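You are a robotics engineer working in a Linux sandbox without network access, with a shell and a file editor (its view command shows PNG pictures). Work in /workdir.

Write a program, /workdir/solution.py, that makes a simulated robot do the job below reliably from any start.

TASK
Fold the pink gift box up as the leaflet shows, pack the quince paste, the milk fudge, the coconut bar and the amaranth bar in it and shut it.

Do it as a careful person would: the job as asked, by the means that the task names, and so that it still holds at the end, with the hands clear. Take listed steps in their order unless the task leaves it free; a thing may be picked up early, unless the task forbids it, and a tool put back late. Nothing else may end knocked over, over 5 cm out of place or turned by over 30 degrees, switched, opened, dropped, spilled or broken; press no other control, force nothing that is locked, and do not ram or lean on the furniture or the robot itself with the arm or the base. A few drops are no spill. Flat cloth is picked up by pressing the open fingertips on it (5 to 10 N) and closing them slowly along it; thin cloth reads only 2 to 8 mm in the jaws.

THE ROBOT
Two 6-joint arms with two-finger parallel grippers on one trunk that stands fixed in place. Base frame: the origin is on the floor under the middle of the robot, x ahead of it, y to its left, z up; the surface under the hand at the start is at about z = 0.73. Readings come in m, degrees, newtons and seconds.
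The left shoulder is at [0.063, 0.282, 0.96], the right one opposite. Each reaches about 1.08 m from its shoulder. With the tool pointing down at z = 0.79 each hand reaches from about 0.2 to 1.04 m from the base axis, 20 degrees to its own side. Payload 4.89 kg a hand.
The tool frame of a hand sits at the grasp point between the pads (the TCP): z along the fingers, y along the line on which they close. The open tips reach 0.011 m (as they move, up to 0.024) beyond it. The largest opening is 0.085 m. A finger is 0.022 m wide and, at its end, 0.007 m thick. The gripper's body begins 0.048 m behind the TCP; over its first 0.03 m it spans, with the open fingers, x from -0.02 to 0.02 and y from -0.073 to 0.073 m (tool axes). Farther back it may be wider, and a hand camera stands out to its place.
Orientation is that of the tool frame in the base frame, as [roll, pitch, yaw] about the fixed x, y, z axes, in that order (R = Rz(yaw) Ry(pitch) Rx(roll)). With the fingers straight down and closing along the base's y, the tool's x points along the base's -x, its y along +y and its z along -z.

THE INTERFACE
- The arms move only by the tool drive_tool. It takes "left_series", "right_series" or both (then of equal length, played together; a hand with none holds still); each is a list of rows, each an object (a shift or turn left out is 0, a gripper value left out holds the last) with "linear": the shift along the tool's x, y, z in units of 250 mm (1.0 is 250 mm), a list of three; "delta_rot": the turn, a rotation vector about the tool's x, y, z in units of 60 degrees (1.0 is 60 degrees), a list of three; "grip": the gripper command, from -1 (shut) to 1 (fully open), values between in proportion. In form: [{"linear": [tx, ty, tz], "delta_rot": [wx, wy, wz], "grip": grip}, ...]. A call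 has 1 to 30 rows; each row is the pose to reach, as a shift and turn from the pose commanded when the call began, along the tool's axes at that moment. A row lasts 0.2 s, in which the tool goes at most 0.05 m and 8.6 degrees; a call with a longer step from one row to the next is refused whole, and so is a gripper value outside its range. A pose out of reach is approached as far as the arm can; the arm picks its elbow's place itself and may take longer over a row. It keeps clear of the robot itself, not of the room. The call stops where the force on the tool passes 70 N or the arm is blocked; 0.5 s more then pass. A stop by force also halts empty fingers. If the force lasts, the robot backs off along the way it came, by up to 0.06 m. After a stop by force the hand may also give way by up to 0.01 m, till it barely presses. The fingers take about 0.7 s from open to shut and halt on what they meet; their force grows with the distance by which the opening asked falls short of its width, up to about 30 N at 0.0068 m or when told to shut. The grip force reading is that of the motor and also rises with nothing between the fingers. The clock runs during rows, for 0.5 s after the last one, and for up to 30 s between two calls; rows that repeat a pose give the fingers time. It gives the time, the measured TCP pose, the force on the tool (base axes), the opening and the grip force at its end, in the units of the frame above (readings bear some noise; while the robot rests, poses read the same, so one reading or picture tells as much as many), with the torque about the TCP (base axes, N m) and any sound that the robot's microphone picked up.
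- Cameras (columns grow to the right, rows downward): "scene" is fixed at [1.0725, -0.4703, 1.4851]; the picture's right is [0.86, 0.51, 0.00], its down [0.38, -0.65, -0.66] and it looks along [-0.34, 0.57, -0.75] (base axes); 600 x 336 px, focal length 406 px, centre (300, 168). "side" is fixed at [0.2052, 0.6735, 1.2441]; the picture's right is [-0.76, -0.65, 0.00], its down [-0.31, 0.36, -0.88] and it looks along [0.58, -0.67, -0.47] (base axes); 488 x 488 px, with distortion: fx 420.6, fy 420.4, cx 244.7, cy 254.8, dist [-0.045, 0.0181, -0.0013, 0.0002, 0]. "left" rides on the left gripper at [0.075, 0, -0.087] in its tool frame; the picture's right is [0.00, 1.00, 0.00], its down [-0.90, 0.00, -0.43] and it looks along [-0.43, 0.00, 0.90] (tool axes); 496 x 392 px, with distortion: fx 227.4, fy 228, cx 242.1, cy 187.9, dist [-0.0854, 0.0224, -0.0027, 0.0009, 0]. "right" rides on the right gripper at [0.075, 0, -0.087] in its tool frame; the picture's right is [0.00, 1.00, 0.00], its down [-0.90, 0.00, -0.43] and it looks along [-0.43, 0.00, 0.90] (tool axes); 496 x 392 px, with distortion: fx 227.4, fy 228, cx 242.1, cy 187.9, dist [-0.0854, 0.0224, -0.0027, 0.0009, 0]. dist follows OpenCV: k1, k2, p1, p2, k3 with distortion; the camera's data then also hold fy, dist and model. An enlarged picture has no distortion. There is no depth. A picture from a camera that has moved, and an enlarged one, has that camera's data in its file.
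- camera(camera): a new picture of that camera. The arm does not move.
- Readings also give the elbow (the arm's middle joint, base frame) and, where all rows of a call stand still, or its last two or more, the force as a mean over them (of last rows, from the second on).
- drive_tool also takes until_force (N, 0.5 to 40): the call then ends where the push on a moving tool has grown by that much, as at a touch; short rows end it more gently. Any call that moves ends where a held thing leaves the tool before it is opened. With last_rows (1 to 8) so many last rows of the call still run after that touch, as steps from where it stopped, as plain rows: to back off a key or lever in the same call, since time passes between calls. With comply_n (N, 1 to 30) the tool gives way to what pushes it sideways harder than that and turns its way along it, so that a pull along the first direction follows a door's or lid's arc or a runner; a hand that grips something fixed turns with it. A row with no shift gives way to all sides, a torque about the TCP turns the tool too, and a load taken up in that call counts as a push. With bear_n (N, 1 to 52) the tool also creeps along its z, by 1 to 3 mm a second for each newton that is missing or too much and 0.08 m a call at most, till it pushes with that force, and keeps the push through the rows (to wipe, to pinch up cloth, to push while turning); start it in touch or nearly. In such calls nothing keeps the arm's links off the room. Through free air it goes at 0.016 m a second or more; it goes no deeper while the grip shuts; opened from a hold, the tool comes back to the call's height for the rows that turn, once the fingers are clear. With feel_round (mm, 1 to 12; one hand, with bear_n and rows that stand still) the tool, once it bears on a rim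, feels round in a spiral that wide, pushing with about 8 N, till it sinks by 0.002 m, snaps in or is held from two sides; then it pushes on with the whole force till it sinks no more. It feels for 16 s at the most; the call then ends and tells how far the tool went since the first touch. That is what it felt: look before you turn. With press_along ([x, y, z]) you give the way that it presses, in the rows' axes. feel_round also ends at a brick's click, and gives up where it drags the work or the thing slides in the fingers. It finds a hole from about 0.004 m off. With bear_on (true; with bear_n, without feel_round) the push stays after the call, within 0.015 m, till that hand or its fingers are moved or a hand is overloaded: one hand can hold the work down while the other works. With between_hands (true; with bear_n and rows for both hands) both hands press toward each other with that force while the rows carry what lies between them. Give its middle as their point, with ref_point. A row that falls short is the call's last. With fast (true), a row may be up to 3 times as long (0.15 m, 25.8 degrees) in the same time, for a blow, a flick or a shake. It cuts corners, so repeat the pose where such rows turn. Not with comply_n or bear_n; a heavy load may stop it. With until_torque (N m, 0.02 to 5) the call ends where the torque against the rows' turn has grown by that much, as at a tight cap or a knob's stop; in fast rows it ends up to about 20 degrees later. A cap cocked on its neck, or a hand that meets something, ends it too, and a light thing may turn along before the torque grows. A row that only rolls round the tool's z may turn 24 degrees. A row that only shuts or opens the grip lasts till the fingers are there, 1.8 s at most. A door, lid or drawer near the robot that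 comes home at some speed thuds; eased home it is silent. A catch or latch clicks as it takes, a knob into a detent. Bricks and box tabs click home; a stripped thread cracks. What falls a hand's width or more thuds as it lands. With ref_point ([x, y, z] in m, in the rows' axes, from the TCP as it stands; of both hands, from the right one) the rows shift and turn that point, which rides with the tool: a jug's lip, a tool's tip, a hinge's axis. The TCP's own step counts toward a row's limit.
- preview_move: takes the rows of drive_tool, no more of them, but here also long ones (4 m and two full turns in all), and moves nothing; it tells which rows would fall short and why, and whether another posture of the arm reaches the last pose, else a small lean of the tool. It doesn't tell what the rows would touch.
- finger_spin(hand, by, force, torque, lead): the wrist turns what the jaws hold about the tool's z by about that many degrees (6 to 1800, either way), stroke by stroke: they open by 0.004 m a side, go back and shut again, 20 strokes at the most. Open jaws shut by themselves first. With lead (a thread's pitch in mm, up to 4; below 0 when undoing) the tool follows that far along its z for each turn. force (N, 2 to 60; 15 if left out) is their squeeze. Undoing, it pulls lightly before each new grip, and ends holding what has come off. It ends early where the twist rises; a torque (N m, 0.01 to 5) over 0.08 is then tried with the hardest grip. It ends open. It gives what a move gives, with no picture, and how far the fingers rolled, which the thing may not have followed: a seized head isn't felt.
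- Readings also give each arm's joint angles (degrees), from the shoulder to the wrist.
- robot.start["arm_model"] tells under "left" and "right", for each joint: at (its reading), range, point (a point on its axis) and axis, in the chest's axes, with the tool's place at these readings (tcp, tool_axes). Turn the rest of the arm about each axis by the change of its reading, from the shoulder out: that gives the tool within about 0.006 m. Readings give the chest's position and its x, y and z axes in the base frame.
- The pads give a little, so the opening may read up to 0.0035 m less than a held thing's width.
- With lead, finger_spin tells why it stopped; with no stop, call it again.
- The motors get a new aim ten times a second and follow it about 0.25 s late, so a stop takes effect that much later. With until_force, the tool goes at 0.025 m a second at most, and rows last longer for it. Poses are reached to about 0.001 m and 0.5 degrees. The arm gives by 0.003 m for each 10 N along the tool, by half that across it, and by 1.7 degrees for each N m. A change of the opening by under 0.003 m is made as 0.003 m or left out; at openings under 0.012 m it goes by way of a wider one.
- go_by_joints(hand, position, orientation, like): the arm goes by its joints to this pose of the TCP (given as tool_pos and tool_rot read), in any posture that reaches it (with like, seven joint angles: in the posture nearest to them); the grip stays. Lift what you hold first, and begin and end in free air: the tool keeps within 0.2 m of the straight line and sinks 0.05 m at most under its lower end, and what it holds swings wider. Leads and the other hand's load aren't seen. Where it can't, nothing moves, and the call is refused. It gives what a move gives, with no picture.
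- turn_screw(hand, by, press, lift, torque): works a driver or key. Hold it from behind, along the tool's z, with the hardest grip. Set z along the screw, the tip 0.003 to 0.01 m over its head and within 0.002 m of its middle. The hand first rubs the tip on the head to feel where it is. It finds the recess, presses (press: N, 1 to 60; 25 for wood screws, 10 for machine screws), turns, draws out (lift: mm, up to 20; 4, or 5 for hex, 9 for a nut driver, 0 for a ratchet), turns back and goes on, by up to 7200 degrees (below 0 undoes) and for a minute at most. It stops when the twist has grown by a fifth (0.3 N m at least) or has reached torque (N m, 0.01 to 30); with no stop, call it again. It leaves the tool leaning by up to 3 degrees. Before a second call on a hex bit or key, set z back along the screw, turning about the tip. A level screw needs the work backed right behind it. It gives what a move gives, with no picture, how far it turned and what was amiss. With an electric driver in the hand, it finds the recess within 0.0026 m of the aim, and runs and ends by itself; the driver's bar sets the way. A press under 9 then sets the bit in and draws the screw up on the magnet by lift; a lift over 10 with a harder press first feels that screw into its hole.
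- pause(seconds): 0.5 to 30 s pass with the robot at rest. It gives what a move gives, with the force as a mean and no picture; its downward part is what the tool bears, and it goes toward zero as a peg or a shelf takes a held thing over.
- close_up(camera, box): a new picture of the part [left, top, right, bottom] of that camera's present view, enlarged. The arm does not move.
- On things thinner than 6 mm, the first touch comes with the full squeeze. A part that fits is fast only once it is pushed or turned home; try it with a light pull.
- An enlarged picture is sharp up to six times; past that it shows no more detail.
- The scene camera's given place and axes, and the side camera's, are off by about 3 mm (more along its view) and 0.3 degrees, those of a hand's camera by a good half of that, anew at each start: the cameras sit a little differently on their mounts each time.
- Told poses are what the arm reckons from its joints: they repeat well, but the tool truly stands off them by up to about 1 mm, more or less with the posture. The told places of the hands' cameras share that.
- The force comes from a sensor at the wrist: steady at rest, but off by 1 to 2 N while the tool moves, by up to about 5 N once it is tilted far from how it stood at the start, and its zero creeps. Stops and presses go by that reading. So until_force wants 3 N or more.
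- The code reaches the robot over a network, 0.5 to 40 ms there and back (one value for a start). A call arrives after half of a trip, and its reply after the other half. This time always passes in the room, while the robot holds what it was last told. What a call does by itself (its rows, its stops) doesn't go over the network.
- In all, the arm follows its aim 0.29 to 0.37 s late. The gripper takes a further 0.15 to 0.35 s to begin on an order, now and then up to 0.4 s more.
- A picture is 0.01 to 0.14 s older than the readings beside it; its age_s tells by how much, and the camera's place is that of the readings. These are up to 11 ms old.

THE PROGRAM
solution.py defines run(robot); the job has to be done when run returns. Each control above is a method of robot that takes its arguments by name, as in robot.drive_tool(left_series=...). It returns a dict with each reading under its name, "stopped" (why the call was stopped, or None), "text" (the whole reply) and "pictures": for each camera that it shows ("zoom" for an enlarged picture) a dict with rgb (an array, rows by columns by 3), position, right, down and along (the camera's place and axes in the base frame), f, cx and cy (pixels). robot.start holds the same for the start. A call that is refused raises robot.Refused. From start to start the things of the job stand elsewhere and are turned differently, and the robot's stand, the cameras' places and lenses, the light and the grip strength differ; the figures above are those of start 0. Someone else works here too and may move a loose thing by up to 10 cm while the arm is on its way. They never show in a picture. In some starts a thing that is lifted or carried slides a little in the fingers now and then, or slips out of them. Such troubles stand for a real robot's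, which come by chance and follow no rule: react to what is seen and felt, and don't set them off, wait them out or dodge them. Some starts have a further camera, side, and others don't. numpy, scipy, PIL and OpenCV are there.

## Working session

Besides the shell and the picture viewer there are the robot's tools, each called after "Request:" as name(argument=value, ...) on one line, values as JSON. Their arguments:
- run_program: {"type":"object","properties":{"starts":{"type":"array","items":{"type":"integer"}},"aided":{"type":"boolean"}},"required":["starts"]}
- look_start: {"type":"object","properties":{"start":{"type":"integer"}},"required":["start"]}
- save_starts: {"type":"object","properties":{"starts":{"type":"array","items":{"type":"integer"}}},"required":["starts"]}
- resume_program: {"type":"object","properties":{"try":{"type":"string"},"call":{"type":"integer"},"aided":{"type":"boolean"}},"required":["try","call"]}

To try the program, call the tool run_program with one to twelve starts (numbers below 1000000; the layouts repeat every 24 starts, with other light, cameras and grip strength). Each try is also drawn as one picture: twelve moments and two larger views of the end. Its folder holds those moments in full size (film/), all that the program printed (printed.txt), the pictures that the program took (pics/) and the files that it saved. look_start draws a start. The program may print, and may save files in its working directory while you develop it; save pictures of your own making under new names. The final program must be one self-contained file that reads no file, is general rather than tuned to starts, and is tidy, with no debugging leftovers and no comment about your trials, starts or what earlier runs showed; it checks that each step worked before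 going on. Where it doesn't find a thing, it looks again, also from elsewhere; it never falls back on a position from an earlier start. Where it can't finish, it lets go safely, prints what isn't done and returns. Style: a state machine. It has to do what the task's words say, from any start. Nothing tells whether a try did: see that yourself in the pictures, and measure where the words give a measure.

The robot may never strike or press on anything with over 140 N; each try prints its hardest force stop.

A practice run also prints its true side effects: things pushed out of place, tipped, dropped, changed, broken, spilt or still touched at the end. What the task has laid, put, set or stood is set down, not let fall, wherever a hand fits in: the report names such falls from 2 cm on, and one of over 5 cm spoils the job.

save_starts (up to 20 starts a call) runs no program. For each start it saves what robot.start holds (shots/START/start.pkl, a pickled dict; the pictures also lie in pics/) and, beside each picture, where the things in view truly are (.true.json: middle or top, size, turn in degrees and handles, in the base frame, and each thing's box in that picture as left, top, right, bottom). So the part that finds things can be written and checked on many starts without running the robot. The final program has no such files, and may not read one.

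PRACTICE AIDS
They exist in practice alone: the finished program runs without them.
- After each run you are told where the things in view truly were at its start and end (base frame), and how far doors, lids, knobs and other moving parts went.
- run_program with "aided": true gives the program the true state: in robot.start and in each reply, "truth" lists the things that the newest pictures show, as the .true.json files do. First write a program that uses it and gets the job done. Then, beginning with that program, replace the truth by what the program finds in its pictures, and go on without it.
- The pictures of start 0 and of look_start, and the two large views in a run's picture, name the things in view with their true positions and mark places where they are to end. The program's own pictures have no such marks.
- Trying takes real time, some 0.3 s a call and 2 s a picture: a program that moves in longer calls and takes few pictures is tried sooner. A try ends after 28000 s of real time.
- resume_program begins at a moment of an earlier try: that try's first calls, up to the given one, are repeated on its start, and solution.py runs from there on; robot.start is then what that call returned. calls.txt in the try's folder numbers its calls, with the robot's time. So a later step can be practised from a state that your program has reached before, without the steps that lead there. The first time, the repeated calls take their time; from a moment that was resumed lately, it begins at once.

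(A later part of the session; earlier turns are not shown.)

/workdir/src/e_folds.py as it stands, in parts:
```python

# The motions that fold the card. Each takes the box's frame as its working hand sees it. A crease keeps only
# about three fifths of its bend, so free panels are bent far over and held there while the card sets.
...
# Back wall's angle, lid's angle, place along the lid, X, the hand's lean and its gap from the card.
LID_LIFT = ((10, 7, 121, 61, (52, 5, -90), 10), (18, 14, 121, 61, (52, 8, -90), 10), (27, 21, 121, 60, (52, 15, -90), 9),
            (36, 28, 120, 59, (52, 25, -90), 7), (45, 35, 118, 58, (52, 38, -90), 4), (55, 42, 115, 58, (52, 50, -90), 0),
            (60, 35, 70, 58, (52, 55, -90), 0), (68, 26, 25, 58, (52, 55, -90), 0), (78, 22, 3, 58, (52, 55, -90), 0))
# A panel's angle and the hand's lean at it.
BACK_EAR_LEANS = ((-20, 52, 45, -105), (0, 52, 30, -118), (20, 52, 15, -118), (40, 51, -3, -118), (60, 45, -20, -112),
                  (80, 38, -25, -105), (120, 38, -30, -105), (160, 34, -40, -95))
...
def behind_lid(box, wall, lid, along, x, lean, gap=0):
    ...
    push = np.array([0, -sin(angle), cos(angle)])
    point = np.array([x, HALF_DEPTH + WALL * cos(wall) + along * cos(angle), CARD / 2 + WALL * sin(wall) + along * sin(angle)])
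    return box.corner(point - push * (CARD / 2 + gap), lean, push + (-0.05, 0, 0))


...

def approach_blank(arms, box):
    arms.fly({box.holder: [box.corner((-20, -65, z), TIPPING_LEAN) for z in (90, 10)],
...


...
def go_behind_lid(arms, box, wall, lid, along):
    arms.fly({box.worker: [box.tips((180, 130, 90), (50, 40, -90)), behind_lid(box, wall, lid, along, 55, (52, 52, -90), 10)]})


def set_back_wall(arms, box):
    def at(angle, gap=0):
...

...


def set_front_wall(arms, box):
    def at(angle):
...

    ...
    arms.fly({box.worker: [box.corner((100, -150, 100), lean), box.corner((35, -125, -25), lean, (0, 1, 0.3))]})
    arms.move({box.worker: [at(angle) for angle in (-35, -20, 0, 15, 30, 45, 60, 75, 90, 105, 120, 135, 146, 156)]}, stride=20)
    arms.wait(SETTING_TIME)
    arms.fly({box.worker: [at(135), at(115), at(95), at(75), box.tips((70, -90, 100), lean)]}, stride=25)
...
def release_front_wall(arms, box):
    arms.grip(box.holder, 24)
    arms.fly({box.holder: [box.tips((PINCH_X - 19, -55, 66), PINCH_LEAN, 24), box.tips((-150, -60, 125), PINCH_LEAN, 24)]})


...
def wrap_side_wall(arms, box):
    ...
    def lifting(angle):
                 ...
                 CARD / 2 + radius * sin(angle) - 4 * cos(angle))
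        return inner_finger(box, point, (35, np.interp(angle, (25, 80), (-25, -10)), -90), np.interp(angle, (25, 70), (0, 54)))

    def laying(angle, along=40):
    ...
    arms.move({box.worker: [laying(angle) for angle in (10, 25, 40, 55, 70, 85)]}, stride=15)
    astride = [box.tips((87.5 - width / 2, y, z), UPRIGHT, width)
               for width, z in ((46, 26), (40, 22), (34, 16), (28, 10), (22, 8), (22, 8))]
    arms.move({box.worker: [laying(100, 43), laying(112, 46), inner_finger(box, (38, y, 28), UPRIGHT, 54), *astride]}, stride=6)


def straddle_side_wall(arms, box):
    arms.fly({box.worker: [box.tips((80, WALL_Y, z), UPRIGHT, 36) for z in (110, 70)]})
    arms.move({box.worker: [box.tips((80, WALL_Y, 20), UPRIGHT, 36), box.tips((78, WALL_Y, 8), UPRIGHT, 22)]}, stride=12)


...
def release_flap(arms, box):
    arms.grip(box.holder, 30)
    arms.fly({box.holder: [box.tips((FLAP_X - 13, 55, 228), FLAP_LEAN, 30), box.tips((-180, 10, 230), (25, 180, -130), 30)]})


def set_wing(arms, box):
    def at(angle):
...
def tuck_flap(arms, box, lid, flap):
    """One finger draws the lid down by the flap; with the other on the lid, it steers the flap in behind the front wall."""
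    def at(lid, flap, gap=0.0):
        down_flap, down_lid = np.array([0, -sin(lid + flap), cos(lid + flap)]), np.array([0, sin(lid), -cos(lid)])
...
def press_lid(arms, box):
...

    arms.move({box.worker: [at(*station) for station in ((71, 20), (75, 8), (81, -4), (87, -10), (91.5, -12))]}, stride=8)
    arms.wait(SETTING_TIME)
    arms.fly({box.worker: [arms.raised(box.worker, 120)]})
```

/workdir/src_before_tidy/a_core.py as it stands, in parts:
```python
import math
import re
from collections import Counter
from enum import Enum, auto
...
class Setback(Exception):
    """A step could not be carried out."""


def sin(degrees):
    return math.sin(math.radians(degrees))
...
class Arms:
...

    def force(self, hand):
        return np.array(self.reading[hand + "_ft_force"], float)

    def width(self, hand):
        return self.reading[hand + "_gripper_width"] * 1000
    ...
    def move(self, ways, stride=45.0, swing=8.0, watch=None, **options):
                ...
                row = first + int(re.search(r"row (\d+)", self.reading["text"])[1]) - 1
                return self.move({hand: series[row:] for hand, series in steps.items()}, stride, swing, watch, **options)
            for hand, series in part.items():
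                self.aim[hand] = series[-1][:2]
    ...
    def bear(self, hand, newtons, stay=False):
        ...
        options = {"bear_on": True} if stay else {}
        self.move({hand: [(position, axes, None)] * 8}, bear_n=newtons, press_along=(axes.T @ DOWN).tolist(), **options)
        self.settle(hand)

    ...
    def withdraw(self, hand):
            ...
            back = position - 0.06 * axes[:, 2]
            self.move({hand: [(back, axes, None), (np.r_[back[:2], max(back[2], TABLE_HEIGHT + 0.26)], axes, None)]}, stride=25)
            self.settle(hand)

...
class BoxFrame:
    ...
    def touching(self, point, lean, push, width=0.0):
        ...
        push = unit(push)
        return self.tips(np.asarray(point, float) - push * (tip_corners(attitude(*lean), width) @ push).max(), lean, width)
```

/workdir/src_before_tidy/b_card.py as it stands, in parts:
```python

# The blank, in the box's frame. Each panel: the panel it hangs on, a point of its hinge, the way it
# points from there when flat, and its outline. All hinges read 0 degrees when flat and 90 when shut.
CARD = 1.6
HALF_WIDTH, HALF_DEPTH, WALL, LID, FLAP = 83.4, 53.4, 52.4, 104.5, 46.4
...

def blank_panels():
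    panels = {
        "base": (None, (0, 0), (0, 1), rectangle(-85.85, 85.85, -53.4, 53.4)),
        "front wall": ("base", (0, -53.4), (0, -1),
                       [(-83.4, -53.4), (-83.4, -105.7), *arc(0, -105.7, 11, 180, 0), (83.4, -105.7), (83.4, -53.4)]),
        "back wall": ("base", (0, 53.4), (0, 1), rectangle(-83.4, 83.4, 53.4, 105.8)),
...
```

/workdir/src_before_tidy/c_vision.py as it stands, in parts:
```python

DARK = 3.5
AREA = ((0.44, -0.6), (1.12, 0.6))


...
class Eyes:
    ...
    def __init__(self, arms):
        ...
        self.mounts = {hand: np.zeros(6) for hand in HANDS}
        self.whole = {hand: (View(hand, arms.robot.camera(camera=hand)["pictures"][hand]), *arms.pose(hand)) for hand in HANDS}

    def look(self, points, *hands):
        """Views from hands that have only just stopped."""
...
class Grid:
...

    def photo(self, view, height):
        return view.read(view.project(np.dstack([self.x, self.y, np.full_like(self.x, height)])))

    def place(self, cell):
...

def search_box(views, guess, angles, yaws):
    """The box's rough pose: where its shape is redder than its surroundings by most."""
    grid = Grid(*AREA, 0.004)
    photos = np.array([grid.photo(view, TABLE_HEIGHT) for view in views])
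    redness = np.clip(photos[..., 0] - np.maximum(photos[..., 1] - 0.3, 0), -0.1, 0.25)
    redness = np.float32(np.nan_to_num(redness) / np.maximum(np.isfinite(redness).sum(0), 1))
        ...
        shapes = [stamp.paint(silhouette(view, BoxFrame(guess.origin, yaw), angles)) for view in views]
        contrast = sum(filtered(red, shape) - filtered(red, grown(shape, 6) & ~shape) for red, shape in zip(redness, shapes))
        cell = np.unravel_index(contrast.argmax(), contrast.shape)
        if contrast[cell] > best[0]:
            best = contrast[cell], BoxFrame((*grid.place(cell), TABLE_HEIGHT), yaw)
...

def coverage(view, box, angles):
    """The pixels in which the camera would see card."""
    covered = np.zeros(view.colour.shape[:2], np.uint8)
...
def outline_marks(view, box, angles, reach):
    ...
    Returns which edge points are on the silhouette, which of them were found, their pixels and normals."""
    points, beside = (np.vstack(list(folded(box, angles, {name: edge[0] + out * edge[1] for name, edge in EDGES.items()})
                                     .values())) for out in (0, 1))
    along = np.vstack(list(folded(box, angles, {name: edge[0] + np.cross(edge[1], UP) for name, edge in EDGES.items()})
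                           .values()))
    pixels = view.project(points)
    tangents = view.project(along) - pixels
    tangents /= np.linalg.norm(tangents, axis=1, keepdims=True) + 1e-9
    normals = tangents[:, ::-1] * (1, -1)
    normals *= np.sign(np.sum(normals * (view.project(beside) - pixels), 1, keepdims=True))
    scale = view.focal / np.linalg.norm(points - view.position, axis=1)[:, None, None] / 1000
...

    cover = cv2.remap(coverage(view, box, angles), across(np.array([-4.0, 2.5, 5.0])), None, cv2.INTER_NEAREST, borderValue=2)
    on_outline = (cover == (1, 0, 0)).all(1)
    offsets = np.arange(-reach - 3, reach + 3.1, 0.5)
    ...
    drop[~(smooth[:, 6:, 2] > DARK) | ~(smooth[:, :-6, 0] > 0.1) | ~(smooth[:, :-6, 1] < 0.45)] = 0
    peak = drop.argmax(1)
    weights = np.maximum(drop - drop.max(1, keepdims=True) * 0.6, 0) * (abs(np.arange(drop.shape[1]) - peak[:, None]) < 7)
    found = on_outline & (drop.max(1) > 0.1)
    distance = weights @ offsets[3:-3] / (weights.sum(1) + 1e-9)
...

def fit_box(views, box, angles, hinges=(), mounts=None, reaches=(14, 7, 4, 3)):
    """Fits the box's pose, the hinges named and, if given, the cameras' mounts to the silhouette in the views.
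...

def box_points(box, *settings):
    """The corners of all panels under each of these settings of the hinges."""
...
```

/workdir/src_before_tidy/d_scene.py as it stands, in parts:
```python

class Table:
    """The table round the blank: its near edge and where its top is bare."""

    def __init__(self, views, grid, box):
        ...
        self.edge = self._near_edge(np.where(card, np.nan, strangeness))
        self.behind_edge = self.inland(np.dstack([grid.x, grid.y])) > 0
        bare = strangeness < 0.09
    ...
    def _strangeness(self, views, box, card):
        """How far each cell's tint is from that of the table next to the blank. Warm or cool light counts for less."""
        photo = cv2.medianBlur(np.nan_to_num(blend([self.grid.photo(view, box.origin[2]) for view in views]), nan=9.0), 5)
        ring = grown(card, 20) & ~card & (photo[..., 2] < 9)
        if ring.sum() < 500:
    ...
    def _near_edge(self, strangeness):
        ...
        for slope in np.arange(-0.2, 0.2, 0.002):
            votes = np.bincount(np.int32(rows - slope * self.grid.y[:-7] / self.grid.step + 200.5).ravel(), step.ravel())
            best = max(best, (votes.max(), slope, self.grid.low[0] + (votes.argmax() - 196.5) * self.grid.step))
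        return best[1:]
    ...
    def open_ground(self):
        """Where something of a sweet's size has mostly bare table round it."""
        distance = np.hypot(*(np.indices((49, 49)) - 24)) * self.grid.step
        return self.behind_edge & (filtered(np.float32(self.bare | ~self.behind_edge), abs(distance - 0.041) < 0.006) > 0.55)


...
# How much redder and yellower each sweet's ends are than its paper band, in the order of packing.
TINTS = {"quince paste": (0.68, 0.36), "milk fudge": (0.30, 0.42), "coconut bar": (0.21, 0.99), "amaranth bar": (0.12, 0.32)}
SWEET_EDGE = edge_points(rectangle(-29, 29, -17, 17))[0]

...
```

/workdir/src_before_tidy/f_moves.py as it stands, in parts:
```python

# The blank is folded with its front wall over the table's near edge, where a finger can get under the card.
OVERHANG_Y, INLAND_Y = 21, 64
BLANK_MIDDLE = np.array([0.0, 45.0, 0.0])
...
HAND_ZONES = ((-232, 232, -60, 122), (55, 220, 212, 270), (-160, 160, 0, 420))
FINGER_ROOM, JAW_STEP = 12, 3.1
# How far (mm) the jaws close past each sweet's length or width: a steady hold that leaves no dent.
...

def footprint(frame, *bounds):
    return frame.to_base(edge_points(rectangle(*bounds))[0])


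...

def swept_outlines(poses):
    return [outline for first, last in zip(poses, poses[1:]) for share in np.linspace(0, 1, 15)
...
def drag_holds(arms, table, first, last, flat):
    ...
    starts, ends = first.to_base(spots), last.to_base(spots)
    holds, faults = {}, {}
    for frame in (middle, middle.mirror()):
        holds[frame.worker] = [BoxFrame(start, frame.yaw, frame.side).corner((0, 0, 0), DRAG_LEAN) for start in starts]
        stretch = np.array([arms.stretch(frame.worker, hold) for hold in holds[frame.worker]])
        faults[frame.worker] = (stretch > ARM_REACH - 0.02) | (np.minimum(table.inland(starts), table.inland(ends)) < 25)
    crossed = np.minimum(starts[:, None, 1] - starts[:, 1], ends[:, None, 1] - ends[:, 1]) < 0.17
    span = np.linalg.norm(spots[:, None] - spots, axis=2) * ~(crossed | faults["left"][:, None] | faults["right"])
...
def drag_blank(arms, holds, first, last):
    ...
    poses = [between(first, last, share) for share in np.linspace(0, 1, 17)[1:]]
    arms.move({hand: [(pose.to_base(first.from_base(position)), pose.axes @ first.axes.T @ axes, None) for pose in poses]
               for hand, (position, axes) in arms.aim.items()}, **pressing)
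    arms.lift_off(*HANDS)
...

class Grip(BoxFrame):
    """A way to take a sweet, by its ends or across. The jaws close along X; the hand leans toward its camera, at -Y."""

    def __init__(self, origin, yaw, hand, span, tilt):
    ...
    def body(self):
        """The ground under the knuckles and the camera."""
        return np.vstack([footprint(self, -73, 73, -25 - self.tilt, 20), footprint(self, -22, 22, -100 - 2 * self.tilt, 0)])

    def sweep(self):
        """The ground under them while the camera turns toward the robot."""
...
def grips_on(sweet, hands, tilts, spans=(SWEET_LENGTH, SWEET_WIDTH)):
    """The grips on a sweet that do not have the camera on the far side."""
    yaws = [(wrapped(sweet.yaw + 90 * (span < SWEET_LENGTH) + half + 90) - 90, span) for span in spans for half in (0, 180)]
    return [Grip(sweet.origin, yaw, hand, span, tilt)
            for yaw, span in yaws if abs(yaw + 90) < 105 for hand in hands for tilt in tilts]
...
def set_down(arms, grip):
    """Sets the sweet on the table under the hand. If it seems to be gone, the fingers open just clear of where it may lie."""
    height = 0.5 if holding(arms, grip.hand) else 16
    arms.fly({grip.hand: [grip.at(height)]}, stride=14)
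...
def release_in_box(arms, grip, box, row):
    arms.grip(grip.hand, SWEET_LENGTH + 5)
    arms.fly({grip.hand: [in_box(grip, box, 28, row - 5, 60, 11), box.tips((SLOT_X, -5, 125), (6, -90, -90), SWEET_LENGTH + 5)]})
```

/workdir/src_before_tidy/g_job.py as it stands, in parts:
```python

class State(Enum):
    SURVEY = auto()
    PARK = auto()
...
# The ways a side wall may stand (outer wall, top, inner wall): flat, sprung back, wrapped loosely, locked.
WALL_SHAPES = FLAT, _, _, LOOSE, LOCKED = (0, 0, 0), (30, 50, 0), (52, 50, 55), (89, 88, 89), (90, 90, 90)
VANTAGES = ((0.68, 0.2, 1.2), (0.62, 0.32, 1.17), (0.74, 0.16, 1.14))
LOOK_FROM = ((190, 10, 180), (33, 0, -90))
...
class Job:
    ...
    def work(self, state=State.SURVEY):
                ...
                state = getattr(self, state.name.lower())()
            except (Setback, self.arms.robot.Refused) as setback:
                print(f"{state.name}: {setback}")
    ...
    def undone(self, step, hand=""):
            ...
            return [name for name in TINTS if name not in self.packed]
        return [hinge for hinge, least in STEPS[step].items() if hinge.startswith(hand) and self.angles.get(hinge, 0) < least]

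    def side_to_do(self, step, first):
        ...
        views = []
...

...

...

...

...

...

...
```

```bash
cd /workdir && cat > tmp/tidy.py <<'P'
import sys; sys.path.insert(0,'dev')
from ed import sub
def head(title): return f"# {'-'*8} {title} {'-'*(108-len(title))}\n"
f='a_core.py'
sub(f,'import math\nimport re\n','''"""Folds the pink gift box, packs the four sweets in it and shuts it.

Sweets that lie in the way are set aside, and the flat blank is dragged to the table's near edge, where a finger can get
under the card. One hand holds the box while the other folds it in the leaflet's order: back wall, front wall, ears,
side walls. Then the sweets go in, and wings, flap and lid are closed. After each step the hands' cameras compare the
box with a model of the card, and the state machine in `Job` goes on with the first step that does not show as done.

Lengths are in m in the base frame and in mm in a `BoxFrame`; angles are in degrees.
A lean is the three arguments of `attitude`.
"""
import math
import re
''')
sub(f,'''    """A step could not be carried out."""


''','''    """A step could not be carried out."""


'''+head('Geometry and the arms')+'\n')
sub(f,'''    def force(self, hand):
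        return np.array(self.reading[hand + "_ft_force"], float)

''','')
sub(f,'''                return self.move({hand: series[row:] for hand, series in steps.items()}, stride, swing, watch, **options)
''','''                rest = {hand: series[row:] for hand, series in steps.items()}
                return self.move(rest, stride, swing, watch, **options)
''')
sub(f,'''            self.move({hand: [(back, axes, None), (np.r_[back[:2], max(back[2], TABLE_HEIGHT + 0.26)], axes, None)]}, stride=25)
''','''            clear = np.r_[back[:2], max(back[2], TABLE_HEIGHT + 0.26)]
            self.move({hand: [(back, axes, None), (clear, axes, None)]}, stride=25)
''')
sub(f,'''        return self.tips(np.asarray(point, float) - push * (tip_corners(attitude(*lean), width) @ push).max(), lean, width)
''','''        lead = (tip_corners(attitude(*lean), width) @ push).max()
        return self.tips(np.asarray(point, float) - push * lead, lean, width)
''')
f='b_card.py'
sub(f,"# The blank, in the box's frame. Each panel: the panel it hangs on, a point of its hinge, the way it\n# points from there when flat, and its outline. All hinges read 0 degrees when flat and 90 when shut.\n",head('The card')+'\n')
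sub(f,'''def blank_panels():
''','''def blank_panels():
    """For each panel: the panel it hangs on, a point of its hinge, the way it points from there, and its outline.

    All hinges read 0 degrees when flat and 90 when shut."""
''')
f='c_vision.py'
sub(f,'DARK = 3.5\n',head('Seeing the box')+'\nDARK = 3.5\n')
sub(f,'''        self.whole = {hand: (View(hand, arms.robot.camera(camera=hand)["pictures"][hand]), *arms.pose(hand)) for hand in HANDS}
''','''        self.whole = {hand: (View(hand, arms.robot.camera(camera=hand)["pictures"][hand]), *arms.pose(hand))
                      for hand in HANDS}
''')
sub(f,'''        contrast = sum(filtered(red, shape) - filtered(red, grown(shape, 6) & ~shape) for red, shape in zip(redness, shapes))
''','''        contrast = sum(filtered(red, shape) - filtered(red, grown(shape, 6) & ~shape)
                       for red, shape in zip(redness, shapes))
''')
sub(f,'''def search_box(views, guess, angles, yaws):
    """The box's rough pose: where its shape is redder than its surroundings by most."""
''','''def search_box(views, guess, angles, yaws):
    """The box's rough pose: where its shape is redder than its surroundings by most.

    The whole area is searched; `guess` only gives the perspective under which standing panels are seen."""
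''')
sub(f,'''def coverage(view, box, angles):
''','''def edge_places(box, angles, out=0, along=0):
    """The base-frame places of all panels' edge points, moved this far (mm) out of each panel and along its edge."""
    parts = {name: points + out * outward + along * np.cross(outward, UP) for name, (points, outward) in EDGES.items()}
    return np.vstack(list(folded(box, angles, parts).values()))


def coverage(view, box, angles):
''')
sub(f,'''    points, beside = (np.vstack(list(folded(box, angles, {name: edge[0] + out * edge[1] for name, edge in EDGES.items()})
                                     .values())) for out in (0, 1))
    along = np.vstack(list(folded(box, angles, {name: edge[0] + np.cross(edge[1], UP) for name, edge in EDGES.items()})
                           .values()))
    pixels = view.project(points)
    tangents = view.project(along) - pixels
''','''    points = edge_places(box, angles)
    pixels = view.project(points)
    tangents = view.project(edge_places(box, angles, along=1)) - pixels
''')
sub(f,'(view.project(beside) - pixels)','(view.project(edge_places(box, angles, out=1)) - pixels)')
sub(f,'''    cover = cv2.remap(coverage(view, box, angles), across(np.array([-4.0, 2.5, 5.0])), None, cv2.INTER_NEAREST, borderValue=2)
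''','''    probes = across(np.array([-4.0, 2.5, 5.0]))
    cover = cv2.remap(coverage(view, box, angles), probes, None, cv2.INTER_NEAREST, borderValue=2)
''')
sub(f,'''    peak = drop.argmax(1)
    weights = np.maximum(drop - drop.max(1, keepdims=True) * 0.6, 0) * (abs(np.arange(drop.shape[1]) - peak[:, None]) < 7)
''','''    near_peak = abs(np.arange(drop.shape[1]) - drop.argmax(1)[:, None]) < 7
    weights = np.maximum(drop - drop.max(1, keepdims=True) * 0.6, 0) * near_peak
''')
s=open('src/c_vision.py').read(); a=s.index('def fit_box('); b=s.index('def box_points(')
s=s[:a]+'''def fit_box(views, box, angles, mounts=None):
    """Fits the box's pose and, if given, the cameras' mounts to the silhouette in the views.

    Returns the pose and the share of the silhouette that agrees with it."""
    hands = list(mounts or ())
    spread = np.r_[30, 30, 10, [1.5, 1.5, 2, 0.2, 0.2, 0.2] * len(hands)]

    def model(values):
        pose = BoxFrame(box.origin + (values[0] / 1000, values[1] / 1000, 0), box.yaw + values[2])
        return pose, dict(zip(hands, values[3:].reshape(-1, 6)))

    def misses(values, marks):
        pose, moved = model(values)
        points = edge_places(pose, angles)
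        return np.concatenate([np.sum((view.project(points, moved.get(view.hand)) - pixels) * normals, 1)[found]
                               for view, (_, found, pixels, normals) in zip(views, marks)])

    values = np.zeros(len(spread))
    for reach in (14, 7, 4, 3):
        marks = [outline_marks(view, model(values)[0], angles, reach) for view in views]
        for _ in range(4):
            miss = misses(values, marks)
            slopes = np.array([misses(values + step, marks) - miss for step in np.eye(len(values)) * 0.01]) * 100
            weighted = slopes * 0.3 / (1 + (miss * 4 / reach) ** 2)
            values -= np.linalg.solve(weighted @ slopes.T + np.diag(spread ** -2.0),
                                      weighted @ miss + values / spread ** 2)
    pose, moved = model(values)
    for hand in hands:
        mounts[hand][:] = moved[hand]
    return pose, np.sum(abs(misses(values, marks)) < 1.8) / max(40, sum(mark[0].sum() for mark in marks))


'''+s[b:]
open('src/c_vision.py','w').write(s)
f='d_scene.py'
sub(f,'class Table:\n',head('Seeing the table and the sweets')+'\nclass Table:\n')
sub(f,'''        photo = cv2.medianBlur(np.nan_to_num(blend([self.grid.photo(view, box.origin[2]) for view in views]), nan=9.0), 5)
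''','''        photo = blend([self.grid.photo(view, box.origin[2]) for view in views])
        photo = cv2.medianBlur(np.nan_to_num(photo, nan=9.0), 5)
''')
sub(f,'''            votes = np.bincount(np.int32(rows - slope * self.grid.y[:-7] / self.grid.step + 200.5).ravel(), step.ravel())
''','''            lines = np.int32(rows - slope * self.grid.y[:-7] / self.grid.step + 200.5)
            votes = np.bincount(lines.ravel(), step.ravel())
''')
sub(f,'''        distance = np.hypot(*(np.indices((49, 49)) - 24)) * self.grid.step
        return self.behind_edge & (filtered(np.float32(self.bare | ~self.behind_edge), abs(distance - 0.041) < 0.006) > 0.55)
''','''        ring = abs(np.hypot(*(np.indices((49, 49)) - 24)) * self.grid.step - 0.041) < 0.006
        return self.behind_edge & (filtered(np.float32(self.bare | ~self.behind_edge), ring) > 0.55)
''')
sub(f,'''(0.30, 0.42), "coconut bar"''','''(0.30, 0.42),\n         "coconut bar"''')
f='e_folds.py'
sub(f,'# The motions that fold the card. Each takes',head('Folding')+"\n# Each motion takes")
s=open('src/e_folds.py').read(); a=s.index('LID_LIFT = '); b=s.index("# A panel's angle and")
s=s[:a]+'''LID_LIFT = ((10, 7, 121, 61, (52, 5, -90), 10), (18, 14, 121, 61, (52, 8, -90), 10),
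            (27, 21, 121, 60, (52, 15, -90), 9), (36, 28, 120, 59, (52, 25, -90), 7),
            (45, 35, 118, 58, (52, 38, -90), 4), (55, 42, 115, 58, (52, 50, -90), 0),
            (60, 35, 70, 58, (52, 55, -90), 0), (68, 26, 25, 58, (52, 55, -90), 0), (78, 22, 3, 58, (52, 55, -90), 0))
'''+s[b:]
open('src/e_folds.py','w').write(s)
sub(f,'''    point = np.array([x, HALF_DEPTH + WALL * cos(wall) + along * cos(angle), CARD / 2 + WALL * sin(wall) + along * sin(angle)])
''','''    crease = np.array([x, HALF_DEPTH + WALL * cos(wall), CARD / 2 + WALL * sin(wall)])
    point = crease + along * np.array([0, cos(angle), sin(angle)])
''')
sub(f,'''(50, 40, -90)), behind_lid(box, wall, lid, along, 55''','''(50, 40, -90)),\n                           behind_lid(box, wall, lid, along, 55''')
sub(f,'''    arms.move({box.worker: [at(angle) for angle in (-35, -20, 0, 15, 30, 45, 60, 75, 90, 105, 120, 135, 146, 156)]}, stride=20)
''','''    arms.move({box.worker: [at(angle) for angle in (-35, -20, *range(0, 136, 15), 146, 156)]}, stride=20)
''')
sub(f,'''    arms.fly({box.holder: [box.tips((PINCH_X - 19, -55, 66), PINCH_LEAN, 24), box.tips((-150, -60, 125), PINCH_LEAN, 24)]})
''','''    arms.fly({box.holder: [box.tips(point, PINCH_LEAN, 24) for point in ((PINCH_X - 19, -55, 66), (-150, -60, 125))]})
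''')
sub(f,'''        return inner_finger(box, point, (35, np.interp(angle, (25, 80), (-25, -10)), -90), np.interp(angle, (25, 70), (0, 54)))
''','''        lean = lean_at(angle, ((25, 35, -25, -90), (80, 35, -10, -90)))
        return inner_finger(box, point, lean, np.interp(angle, (25, 70), (0, 54)))
''')
sub(f,'''    astride = [box.tips((87.5''','''    turning_down = [laying(100, 43), laying(112, 46), inner_finger(box, (38, y, 28), UPRIGHT, 54)]
    astride = [box.tips((87.5''')
sub(f,'''[laying(100, 43), laying(112, 46), inner_finger(box, (38, y, 28), UPRIGHT, 54), *astride]}''','''turning_down + astride}''')
sub(f,'''    arms.move({box.worker: [box.tips((80, WALL_Y, 20), UPRIGHT, 36), box.tips((78, WALL_Y, 8), UPRIGHT, 22)]}, stride=12)
''','''    astride = [box.tips((80, WALL_Y, 20), UPRIGHT, 36), box.tips((78, WALL_Y, 8), UPRIGHT, 22)]
    arms.move({box.worker: astride}, stride=12)
''')
sub(f,'''def straddle_side_wall(arms, box):
''','''def straddle_side_wall(arms, box):
    """Comes down with a finger on either side of a wall that is wrapped but not locked."""
''')
sub(f,'''FLAP_LEAN, 30), box.tips((-180''','''FLAP_LEAN, 30),\n                           box.tips((-180''')
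sub(f,'''    """One finger draws the lid down by the flap; with the other on the lid, it steers the flap in behind the front wall."""
''','''    """One finger draws the lid down by the flap and, with the other on the lid, steers it in behind the front wall."""
''')
sub(f,'''    arms.move({box.worker: [at(*station) for station in ((71, 20), (75, 8), (81, -4), (87, -10), (91.5, -12))]}, stride=8)
''','''    closing = ((71, 20), (75, 8), (81, -4), (87, -10), (91.5, -12))
    arms.move({box.worker: [at(*station) for station in closing]}, stride=8)
''')
f='f_moves.py'
s=open('src/f_moves.py').read(); a=s.index('FINGER_ROOM, JAW_STEP'); b=s.index('\n\ndef footprint')
consts=s[a:b]; s=s[:a]+s[b:]
s=s.replace('# The blank is folded with',head('Moving the blank')+'\n# The blank is folded with',1)
s=s.replace('class Grip(BoxFrame):',head('Moving the sweets')+'\n'+consts+'\n\nclass Grip(BoxFrame):',1)
open('src/f_moves.py','w').write(s)
sub(f,'''        faults[frame.worker] = (stretch > ARM_REACH - 0.02) | (np.minimum(table.inland(starts), table.inland(ends)) < 25)
''','''        faults[frame.worker] = (stretch > ARM_REACH - 0.02) | near_edge
''')
sub(f,'''    holds, faults = {}, {}
''','''    near_edge = np.minimum(table.inland(starts), table.inland(ends)) < 25
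    holds, faults = {}, {}
''')
sub(f,'''axes, None) for pose in poses]
               for hand,''','''axes, None)
                      for pose in poses] for hand,''')
sub(f,'''        return np.vstack([footprint(self, -73, 73, -25 - self.tilt, 20), footprint(self, -22, 22, -100 - 2 * self.tilt, 0)])
''','''        return np.vstack([footprint(self, -73, 73, -25 - self.tilt, 20),
                          footprint(self, -22, 22, -100 - 2 * self.tilt, 0)])
''')
sub(f,''' - 90, span) for span in spans for half in (0, 180)]''',''' - 90, span)\n            for span in spans for half in (0, 180)]''')
sub(f,'''    """Sets the sweet on the table under the hand. If it seems to be gone, the fingers open just clear of where it may lie."""
''','''    """Sets the sweet on the table. If it seems to be gone, the fingers open just clear of where it may lie."""
''')
sub(f,'''row - 5, 60, 11), box.tips(''','''row - 5, 60, 11),\n                          box.tips(''')
f='g_job.py'
sub(f,'class State(Enum):',head('The state machine')+'\nclass State(Enum):')
sub(f,'''WALL_SHAPES = FLAT, _, _, LOOSE, LOCKED = (0, 0, 0), (30, 50, 0), (52, 50, 55), (89, 88, 89), (90, 90, 90)
VANTAGES''','''LOOSE, LOCKED = (89, 88, 89), (90, 90, 90)
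WALL_SHAPES = ((0, 0, 0), (30, 50, 0), (52, 50, 55), LOOSE, LOCKED)
# Where the hands look down on the table from; when something is not found, they take the next place.
VANTAGES''')
sub(f,'except (Setback, self.arms.robot.Refused) as setback','except (Setback, ValueError, self.arms.robot.Refused) as setback')
sub(f,'''STEPS[step].items() if hinge.startswith''','''STEPS[step].items()\n                if hinge.startswith''')
sub(f,'''OPENING)] for hand, way in zip(HANDS, (1, -1))})
        views = []''','''OPENING)]
                       for hand, way in zip(HANDS, (1, -1))})
        views = []''')
sub(f,'''            corners = [(x, way * side, TABLE_HEIGHT) for x, side in ((0.47, 0.55), (0.47, -0.1), (1.12, 0.6), (1.12, -0.1))]
            views += self.eyes.look(np.array(corners), hand)
''','''            half = ((0.47, 0.55), (0.47, -0.1), (1.12, 0.6), (1.12, -0.1))
            views += self.eyes.look(np.array([(ahead, way * side, TABLE_HEIGHT) for ahead, side in half]), hand)
''')
sub(f,'box, _, agreement = fit_box(views, box,','box, agreement = fit_box(views, box,')
sub(f,'box, _, agreement = fit_box(views, self.box,','box, agreement = fit_box(views, self.box,')
sub(f,'''        free = grid.paint([footprint(box, -64, 64, -37, 37)]) & ~grid.paint(sweet.outline() for sweet in self.packed.values())
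        self.arms.fly({box.worker: [box.tips(point, (0, 0, -90), OPENING) for point in ((120, -20, 170), (0, 15, 240))]})
''','''        free = grid.paint([footprint(box, -64, 64, -37, 37)]) & ~grid.paint(map(Sweet.outline, self.packed.values()))
        self.arms.fly({box.worker: [box.tips(point, UPRIGHT, OPENING) for point in ((120, -20, 170), (0, 15, 240))]})
''')
sub(f,'''        self.arms.fly({box.worker: [box.tips(*STAND_BY)] for box in (self.site, self.site.mirror()) if box.worker in (hands or HANDS)})
''','''        frames = [box for box in (self.site, self.site.mirror()) if box.worker in (hands or HANDS)]
        self.arms.fly({box.worker: [box.tips(*STAND_BY)] for box in frames})
''')
sub(f,'''        return self.grid.gauge(self.grid.paint(sweet.outline() for other, sweet in self.sweets.items() if other != name))
''','''        outlines = [sweet.outline() for other, sweet in self.sweets.items() if other != name]
        return self.grid.gauge(self.grid.paint(outlines))
''')
sub(f,'''        return [name for name, sweet in self.sweets.items()
                if folding and busy(sweet.outline()) < 8 or not all(''','''        return [name for name, sweet in self.sweets.items()
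                if (folding and busy(sweet.outline()) < 8)
                or not all(''')
sub(f,'''        sweet, neighbours, box, things = self.sweets[name], self.neighbours(name), self.standing_ground(), self.other_things()
''','''        """The grip that has most room round a sweet."""
        sweet = self.sweets[name]
        neighbours, box, things = self.neighbours(name), self.standing_ground(), self.other_things()
''')
sub(f,'''        busy, neighbours, box, things = self.busy_ground(), self.neighbours(name), self.standing_ground(), self.other_things()
        brink, side = self.grid.gauge(~self.table.bare), self.box_side(grip)
        spots = np.dstack([self.grid.x, self.grid.y, np.full_like(self.grid.x, TABLE_HEIGHT)])[::3, ::3][self.table.bare[::3, ::3]]
''','''        neighbours, box, things = self.neighbours(name), self.standing_ground(), self.other_things()
        busy, brink, side = self.busy_ground(), self.grid.gauge(~self.table.bare), self.box_side(grip)
        spots = self.grid.points(TABLE_HEIGHT)[::3, ::3][self.table.bare[::3, ::3]]
''')
sub('c_vision.py','''    def photo(self, view, height):
        return view.read(view.project(np.dstack([self.x, self.y, np.full_like(self.x, height)])))
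''','''    def points(self, height):
        return np.dstack([self.x, self.y, np.full_like(self.x, height)])

    def photo(self, view, height):
        return view.read(view.project(self.points(height)))
''')
sub('d_scene.py','self.inland(np.dstack([grid.x, grid.y]))','self.inland(grid.points(TABLE_HEIGHT))')
sub(f,'''        self.table.bare |= grown(self.grid.paint(sweet.outline() for sweet in self.sweets.values()), 9) & self.table.behind_edge
''','''        self.table.bare |= grown(self.grid.paint(map(Sweet.outline, self.sweets.values())), 9) & self.table.behind_edge
''')
sub(f,'self.grid.paint(sweet.outline() for sweet in self.packed.values())','self.grid.paint(map(Sweet.outline, self.packed.values()))')
P
python3 tmp/tidy.py && awk 'length>120{print FILENAME":"FNR": "$0}' src/*.py; sed -n 1,12p src/e_folds.py; sed -n 1,16p src/f_moves.py; dev/b.sh
```

```text
# -------- Folding -----------------------------------------------------------------------------------------------------

# Each motion takes the box's frame as its working hand sees it. A crease keeps only
# about three fifths of its bend, so free panels are bent far over and held there while the card sets.
SETTING_TIME = 5
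TIPPING_LEAN, UNDER_LEAN, BASE_LEAN = (46, -110, -110), (52, 5, -90), (25, 180, -90)
PINCH_LEAN, PINCH_X = (28, 180, 180), -32
FLAP_LEAN, FLAP_X = (14, 180, 180), -22
UPRIGHT, WALL_Y = (0, 0, -90), -6
BACKING_LEAN = (44, 127, 112)


# -------- Moving the blank --------------------------------------------------------------------------------------------

# The blank is folded with its front wall over the table's near edge, where a finger can get under the card.
OVERHANG_Y, INLAND_Y = 21, 64
BLANK_MIDDLE = np.array([0.0, 45.0, 0.0])
DRAG_LEAN = (14, -40, -40)
DRAG_SPOTS = ((172, 28), (172, -28), (112, 25), (108, -76), (108, 76), (100, 172), (42, 230), (42, -80))
# Round the box the hands come low in these rectangles; a sweet behind it would be awkward to fetch.
HAND_ZONES = ((-232, 232, -60, 122), (55, 220, 212, 270), (-160, 160, 0, 420))


def footprint(frame, *bounds):
    return frame.to_base(edge_points(rectangle(*bounds))[0])

built
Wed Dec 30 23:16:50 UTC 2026
```

```bash
cd /workdir && cat > tmp/tidy2.py <<'P'
import sys,re; sys.path.insert(0,'dev')
from ed import sub
def doc(f,name,text):
    s=open('src/'+f).read(); m=re.findall(r'^( *)(def %s\(.*\):\n)'%name,s,re.M); assert len(m)==1,(name,m)
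    ind,line=m[0]; assert not s.split(ind+line)[1].lstrip().startswith('"""'),name
    sub(f,ind+line,ind+line+ind+'    """'+text+'"""\n')
f='e_folds.py'
sub(f,'''# Each motion takes the box's frame as its working hand sees it. A crease keeps only
# about three fifths of its bend, so free panels are bent far over and held there while the card sets.
''','''# Each motion takes the box's frame as its working hand sees it. A crease keeps only about three fifths of its bend,
# so free panels are bent far over and held there while the card sets.
''')
doc(f,'approach_blank','The holding hand goes over the front wall, the working hand beside the lid.')
doc(f,'set_back_wall','Bends the back wall far over the base and lets it spring back upright.')
doc(f,'set_front_wall',"Lifts the front wall from below the table's edge, bends it far over and lets it spring back upright.")
doc(f,'on_ear','The waypoint that pushes on the front (end = -1) or back (1) ear when it stands at this angle.')
doc(f,'set_wing','Bends a wing far in from behind and lets it spring back square.')
f='f_moves.py'
doc(f,'footprint',"Base-frame points round a rectangle of a frame.")
doc(f,'swept_outlines','The ground that the blank passes over.')
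doc(f,'carry','Moves a sweet along a way, and stops if it slips out.')
f='g_job.py'
doc(f,'undone','The hinges, or the sweets, that a step still lacks.')
doc(f,'frame',"The box as the hand nearer to its site sees it, or (way = -1) as the other one does.")
doc(f,'find_box','Searches the whole table for the box; tells whether its model fits what was found.')
doc(f,'find_sweets','Searches the table, and then the box, for the sweets not yet packed; tells whether all are found.')
doc(f,'free_hands','Puts back what is being carried, lets the box go and lifts both hands clear.')
doc(f,'back_wall','Raises the back wall, with the lid on it.')
doc(f,'front_wall','Raises the front wall.')
doc(f,'ears','Turns in the two ears on one side.')
doc(f,'side_walls','Wraps one side wall over its ears until its tabs click into the base.')
doc(f,'pack','Sets the next sweet into the box, while the other hand watches that the box stays put.')
doc(f,'wings',"Turns in one of the lid's wings.")
doc(f,'flap','Bends the tuck flap.')
doc(f,'lid','Closes the lid, with the flap tucked in.')
P
python3 tmp/tidy2.py && awk 'length>120{print FILENAME":"FNR": "$0}' src/*.py; dev/b.sh
```

```text
built
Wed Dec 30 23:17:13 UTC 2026
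```

Request:
run_program(starts=[47,35,36,37,38,39,40,41,42,43,44,45], aided=true)

```text
start 47: the program ran to its end; ended at 620 s after 366 calls; force stops 0; side effects: none; picture: runs/072_start47/film.png
truly, at the start (base frame, m): pink gift box middle [0.79, -0.079, 0.731], turned -50.0 degrees; quince paste middle [0.711, 0.154, 0.739], turned 104.0 degrees; pink gift box inside top [0.793, -0.076, 0.732], turned -50.0 degrees; milk fudge middle [0.933, -0.307, 0.739], turned 137.0 degrees; coconut bar middle [0.852, -0.345, 0.739], turned -117.0 degrees; amaranth bar middle [0.91, 0.106, 0.741], turned 7.0 degrees; pink gift box left inner wall middle [0.683, 0.051, 0.731], turned to 0.0 degrees (shut 90.0, open 0.0); pink gift box left wall top middle [0.7, 0.029, 0.731], turned to 0.0 degrees (shut 90.0, open 0.0); brass wing nut middle [0.79, 0.297, 0.83], turned -90.0 degrees; pink gift box left outer wall middle [0.718, 0.008, 0.731], turned to 0.0 degrees (shut 90.0, open 0.0); pink gift box left front ear middle [0.662, -0.046, 0.731], turned to -0.0 degrees (shut 90.0, open 0.0); pink gift box left back ear middle [0.782, 0.053, 0.731], turned to 0.0 degrees (shut 90.0, open 0.0); mill bridge middle [0.79, 0.361, 0.819], turned -90.0 degrees; pink gift box right front ear middle [0.797, -0.211, 0.731], turned to -0.0 degrees (shut 90.0, open 0.0); pink gift box front wall middle [0.729, -0.129, 0.731], turned to -0.0 degrees (shut 90.0, open 0.0); brass wing nut middle [0.79, 0.425, 0.83], turned -90.0 degrees
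truly, at the end (base frame, m): pink gift box middle [0.632, -0.045, 0.731], turned -90.0 degrees; quince paste middle [0.654, -0.005, 0.741], turned 89.0 degrees; pink gift box inside top [0.636, -0.045, 0.732], turned -90.0 degrees; milk fudge middle [0.655, -0.082, 0.741], turned 90.0 degrees; coconut bar middle [0.613, -0.088, 0.741], turned -91.0 degrees; amaranth bar middle [0.613, -0.01, 0.741], turned 89.0 degrees; pink gift box right wall top middle [0.632, -0.129, 0.783], turned to 91.0 degrees (shut 90.0, open 0.0); pink gift box left wall top middle [0.633, 0.039, 0.783], turned to 90.5 degrees (shut 90.0, open 0.0); pink gift box right back ear middle [0.662, -0.129, 0.755], turned to 89.5 degrees (shut 90.0, open 0.0); pink gift box right outer wall middle [0.632, -0.131, 0.757], turned to 89.5 degrees (shut 90.0, open 0.0); pink gift box right lid wing middle [0.63, -0.123, 0.763], turned to 87.9 degrees (shut 90.0, open 0.0); pink gift box right inner wall middle [0.632, -0.126, 0.757], turned to 89.1 degrees (shut 90.0, open 0.0); pink gift box left outer wall middle [0.633, 0.041, 0.757], turned to 89.5 degrees (shut 90.0, open 0.0); pink gift box left lid wing middle [0.632, 0.033, 0.763], turned to 87.7 degrees (shut 90.0, open 0.0); pink gift box left inner wall middle [0.633, 0.036, 0.757], turned to 89.7 degrees (shut 90.0, open 0.0); pink gift box left back ear middle [0.663, 0.039, 0.755], turned to 89.5 degrees (shut 90.0, open 0.0)
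truly, parts that move: pink gift box left inner wall turns from 90 (shut) to 0 (open) degrees: 0 at the start, 0 to 108 on the way, 89.7 at the end; pink gift box left wall top turns from 90 (shut) to 0 (open) degrees: 0 at the start, -0.1 to 102.7 on the way, 90.5 at the end; pink gift box left outer wall turns from 90 (shut) to 0 (open) degrees: 0 at the start, 0 to 90.5 on the way, 89.5 at the end; pink gift box left front ear turns from 90 (shut) to 0 (open) degrees: -0 at the start, -27.7 to 161.8 on the way, 89.5 at the end; pink gift box left back ear turns from 90 (shut) to 0 (open) degrees: 0 at the start, -28.1 to 148.7 on the way, 89.5 at the end; pink gift box right front ear turns from 90 (shut) to 0 (open) degrees: -0 at the start, -27.7 to 157.7 on the way, 89.5 at the end; pink gift box front wall turns from 90 (shut) to 0 (open) degrees: -0 at the start, -0 to 149.4 on the way, 89.2 at the end; pink gift box left lid wing turns from 90 (shut) to 0 (open) degrees: 0 at the start, 0 to 143.8 on the way, 87.7 at the end

start 35: the program ran to its end; ended at 571 s after 319 calls; force stops 0; side effects: none; picture: runs/072_start35/film.png
truly, at the start (base frame, m): pink gift box middle [0.686, 0.089, 0.731], turned -93.0 degrees; quince paste middle [0.704, 0.414, 0.739], turned 1.0 degrees; pink gift box inside top [0.69, 0.089, 0.732], turned -93.0 degrees; milk fudge middle [0.861, -0.141, 0.739], turned 87.0 degrees; coconut bar middle [0.67, -0.191, 0.739], turned 150.0 degrees; amaranth bar middle [0.921, 0.273, 0.739], turned 64.0 degrees; pink gift box right inner wall middle [0.677, -0.079, 0.731], turned to 0.0 degrees (shut 90.0, open 0.0); pink gift box left front ear middle [0.614, 0.2, 0.731], turned to -0.0 degrees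 (shut 90.0, open 0.0); pink gift box right wall top middle [0.678, -0.051, 0.731], turned to 0.0 degrees (shut 90.0, open 0.0); pink gift box right front ear middle [0.602, -0.013, 0.731], turned to -0.0 degrees (shut 90.0, open 0.0); pink gift box right outer wall middle [0.68, -0.023, 0.731], turned to -0.0 degrees (shut 90.0, open 0.0); pink gift box front wall middle [0.607, 0.094, 0.731], turned to 0.0 degrees (shut 90.0, open 0.0); pink gift box left wall top middle [0.694, 0.229, 0.731], turned to 0.0 degrees (shut 90.0, open 0.0); pink gift box left inner wall middle [0.696, 0.257, 0.731], turned to 0.0 degrees (shut 90.0, open 0.0); pink gift box left outer wall middle [0.692, 0.201, 0.731], turned to -0.0 degrees (shut 90.0, open 0.0); pink gift box right back ear middle [0.758, -0.022, 0.731], turned to 0.0 degrees (shut 90.0, open 0.0)
truly, at the end (base frame, m): pink gift box middle [0.633, 0.101, 0.731], turned -90.0 degrees; quince paste middle [0.654, 0.143, 0.741], turned -91.0 degrees; pink gift box inside top [0.637, 0.101, 0.732], turned -90.0 degrees; milk fudge middle [0.653, 0.066, 0.741], turned 91.0 degrees; coconut bar middle [0.614, 0.058, 0.741], turned 90.0 degrees; amaranth bar middle [0.612, 0.136, 0.741], turned 91.0 degrees; pink gift box left wall top middle [0.632, 0.185, 0.783], turned to 91.6 degrees (shut 90.0, open 0.0); pink gift box right wall top middle [0.633, 0.017, 0.783], turned to 90.4 degrees (shut 90.0, open 0.0); pink gift box left back ear middle [0.662, 0.185, 0.755], turned to 89.5 degrees (shut 90.0, open 0.0); pink gift box left outer wall middle [0.632, 0.187, 0.757], turned to 89.5 degrees (shut 90.0, open 0.0); pink gift box left lid wing middle [0.631, 0.179, 0.762], turned to 87.9 degrees (shut 90.0, open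 0.0); pink gift box left inner wall middle [0.632, 0.182, 0.757], turned to 88.5 degrees (shut 90.0, open 0.0); pink gift box right outer wall middle [0.633, 0.015, 0.757], turned to 89.5 degrees (shut 90.0, open 0.0); pink gift box right lid wing middle [0.632, 0.023, 0.762], turned to 87.7 degrees (shut 90.0, open 0.0); pink gift box left front ear middle [0.602, 0.184, 0.756], turned to 89.5 degrees (shut 90.0, open 0.0); pink gift box right inner wall middle [0.633, 0.02, 0.757], turned to 89.8 degrees (shut 90.0, open 0.0)
truly, parts that move: pink gift box right inner wall turns from 90 (shut) to 0 (open) degrees: 0 at the start, 0 to 107.5 on the way, 89.8 at the end; pink gift box left front ear turns from 90 (shut) to 0 (open) degrees: -0 at the start, -27.7 to 159.6 on the way, 89.5 at the end; pink gift box right wall top turns from 90 (shut) to 0 (open) degrees: 0 at the start, -0.1 to 102.7 on the way, 90.4 at the end; pink gift box right front ear turns from 90 (shut) to 0 (open) degrees: -0 at the start, -27.7 to 159.6 on the way, 89.5 at the end; pink gift box right outer wall turns from 90 (shut) to 0 (open) degrees: -0 at the start, -0 to 90.5 on the way, 89.5 at the end; pink gift box front wall turns from 90 (shut) to 0 (open) degrees: 0 at the start, 0 to 149.8 on the way, 89.2 at the end; pink gift box left wall top turns from 90 (shut) to 0 (open) degrees: 0 at the start, -0.1 to 102 on the way, 91.6 at the end; pink gift box left inner wall turns from 90 (shut) to 0 (open) degrees: 0 at the start, 0 to 108 on the way, 88.5 at the end

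start 36: the program ran to its end; ended at 635 s after 380 calls; force stops 0; side effects: none; picture: runs/072_start36/film.png
truly, at the start (base frame, m): pink gift box middle [0.721, 0.05, 0.731], turned -53.0 degrees; quince paste middle [0.822, 0.201, 0.741], turned 76.0 degrees; pink gift box inside top [0.724, 0.053, 0.732], turned -53.0 degrees; milk fudge middle [0.802, -0.273, 0.739], turned -148.0 degrees; coconut bar middle [0.641, -0.238, 0.739], turned -169.0 degrees; amaranth bar middle [0.659, 0.338, 0.739], turned -87.0 degrees; brass wing nut middle [0.79, 0.397, 0.83], turned -90.0 degrees; mill bridge middle [0.79, 0.461, 0.819], turned -90.0 degrees; pink gift box left inner wall middle [0.62, 0.185, 0.731], turned to -0.0 degrees (shut 90.0, open 0.0); pink gift box left wall top middle [0.637, 0.163, 0.731], turned to -0.0 degrees (shut 90.0, open 0.0); brass wing nut middle [0.79, 0.525, 0.83], turned -90.0 degrees; pink gift box left back ear middle [0.719, 0.182, 0.731], turned to 0.0 degrees (shut 90.0, open 0.0); pink gift box left outer wall middle [0.654, 0.14, 0.731], turned to 0.0 degrees (shut 90.0, open 0.0); pink gift box left lid wing middle [0.791, 0.223, 0.731], turned to 0.0 degrees (shut 90.0, open 0.0); pink gift box left front ear middle [0.594, 0.089, 0.731], turned to -0.0 degrees (shut 90.0, open 0.0); new grinding disc middle [0.87, 0.321, 0.742], turned -90.0 degrees
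truly, at the end (base frame, m): pink gift box middle [0.635, -0.022, 0.731], turned -90.0 degrees; quince paste middle [0.657, 0.018, 0.741], turned 89.0 degrees; pink gift box inside top [0.639, -0.022, 0.732], turned -90.0 degrees; milk fudge middle [0.657, -0.059, 0.741], turned -91.0 degrees; coconut bar middle [0.616, -0.064, 0.741], turned -91.0 degrees; amaranth bar middle [0.617, 0.013, 0.741], turned -91.0 degrees; pink gift box right wall top middle [0.636, -0.106, 0.783], turned to 90.2 degrees (shut 90.0, open 0.0); pink gift box left wall top middle [0.635, 0.061, 0.783], turned to 90.5 degrees (shut 90.0, open 0.0); pink gift box right back ear middle [0.665, -0.106, 0.755], turned to 89.5 degrees (shut 90.0, open 0.0); pink gift box right outer wall middle [0.636, -0.108, 0.757], turned to 89.5 degrees (shut 90.0, open 0.0); pink gift box right lid wing middle [0.634, -0.101, 0.763], turned to 87.8 degrees (shut 90.0, open 0.0); pink gift box right inner wall middle [0.636, -0.104, 0.757], turned to 89.9 degrees (shut 90.0, open 0.0); pink gift box left outer wall middle [0.635, 0.064, 0.757], turned to 89.5 degrees (shut 90.0, open 0.0); pink gift box left lid wing middle [0.633, 0.056, 0.763], turned to 88.0 degrees (shut 90.0, open 0.0); pink gift box right front ear middle [0.605, -0.106, 0.756], turned to 89.5 degrees (shut 90.0, open 0.0); pink gift box left inner wall middle [0.635, 0.059, 0.757], turned to 89.4 degrees (shut 90.0, open 0.0)
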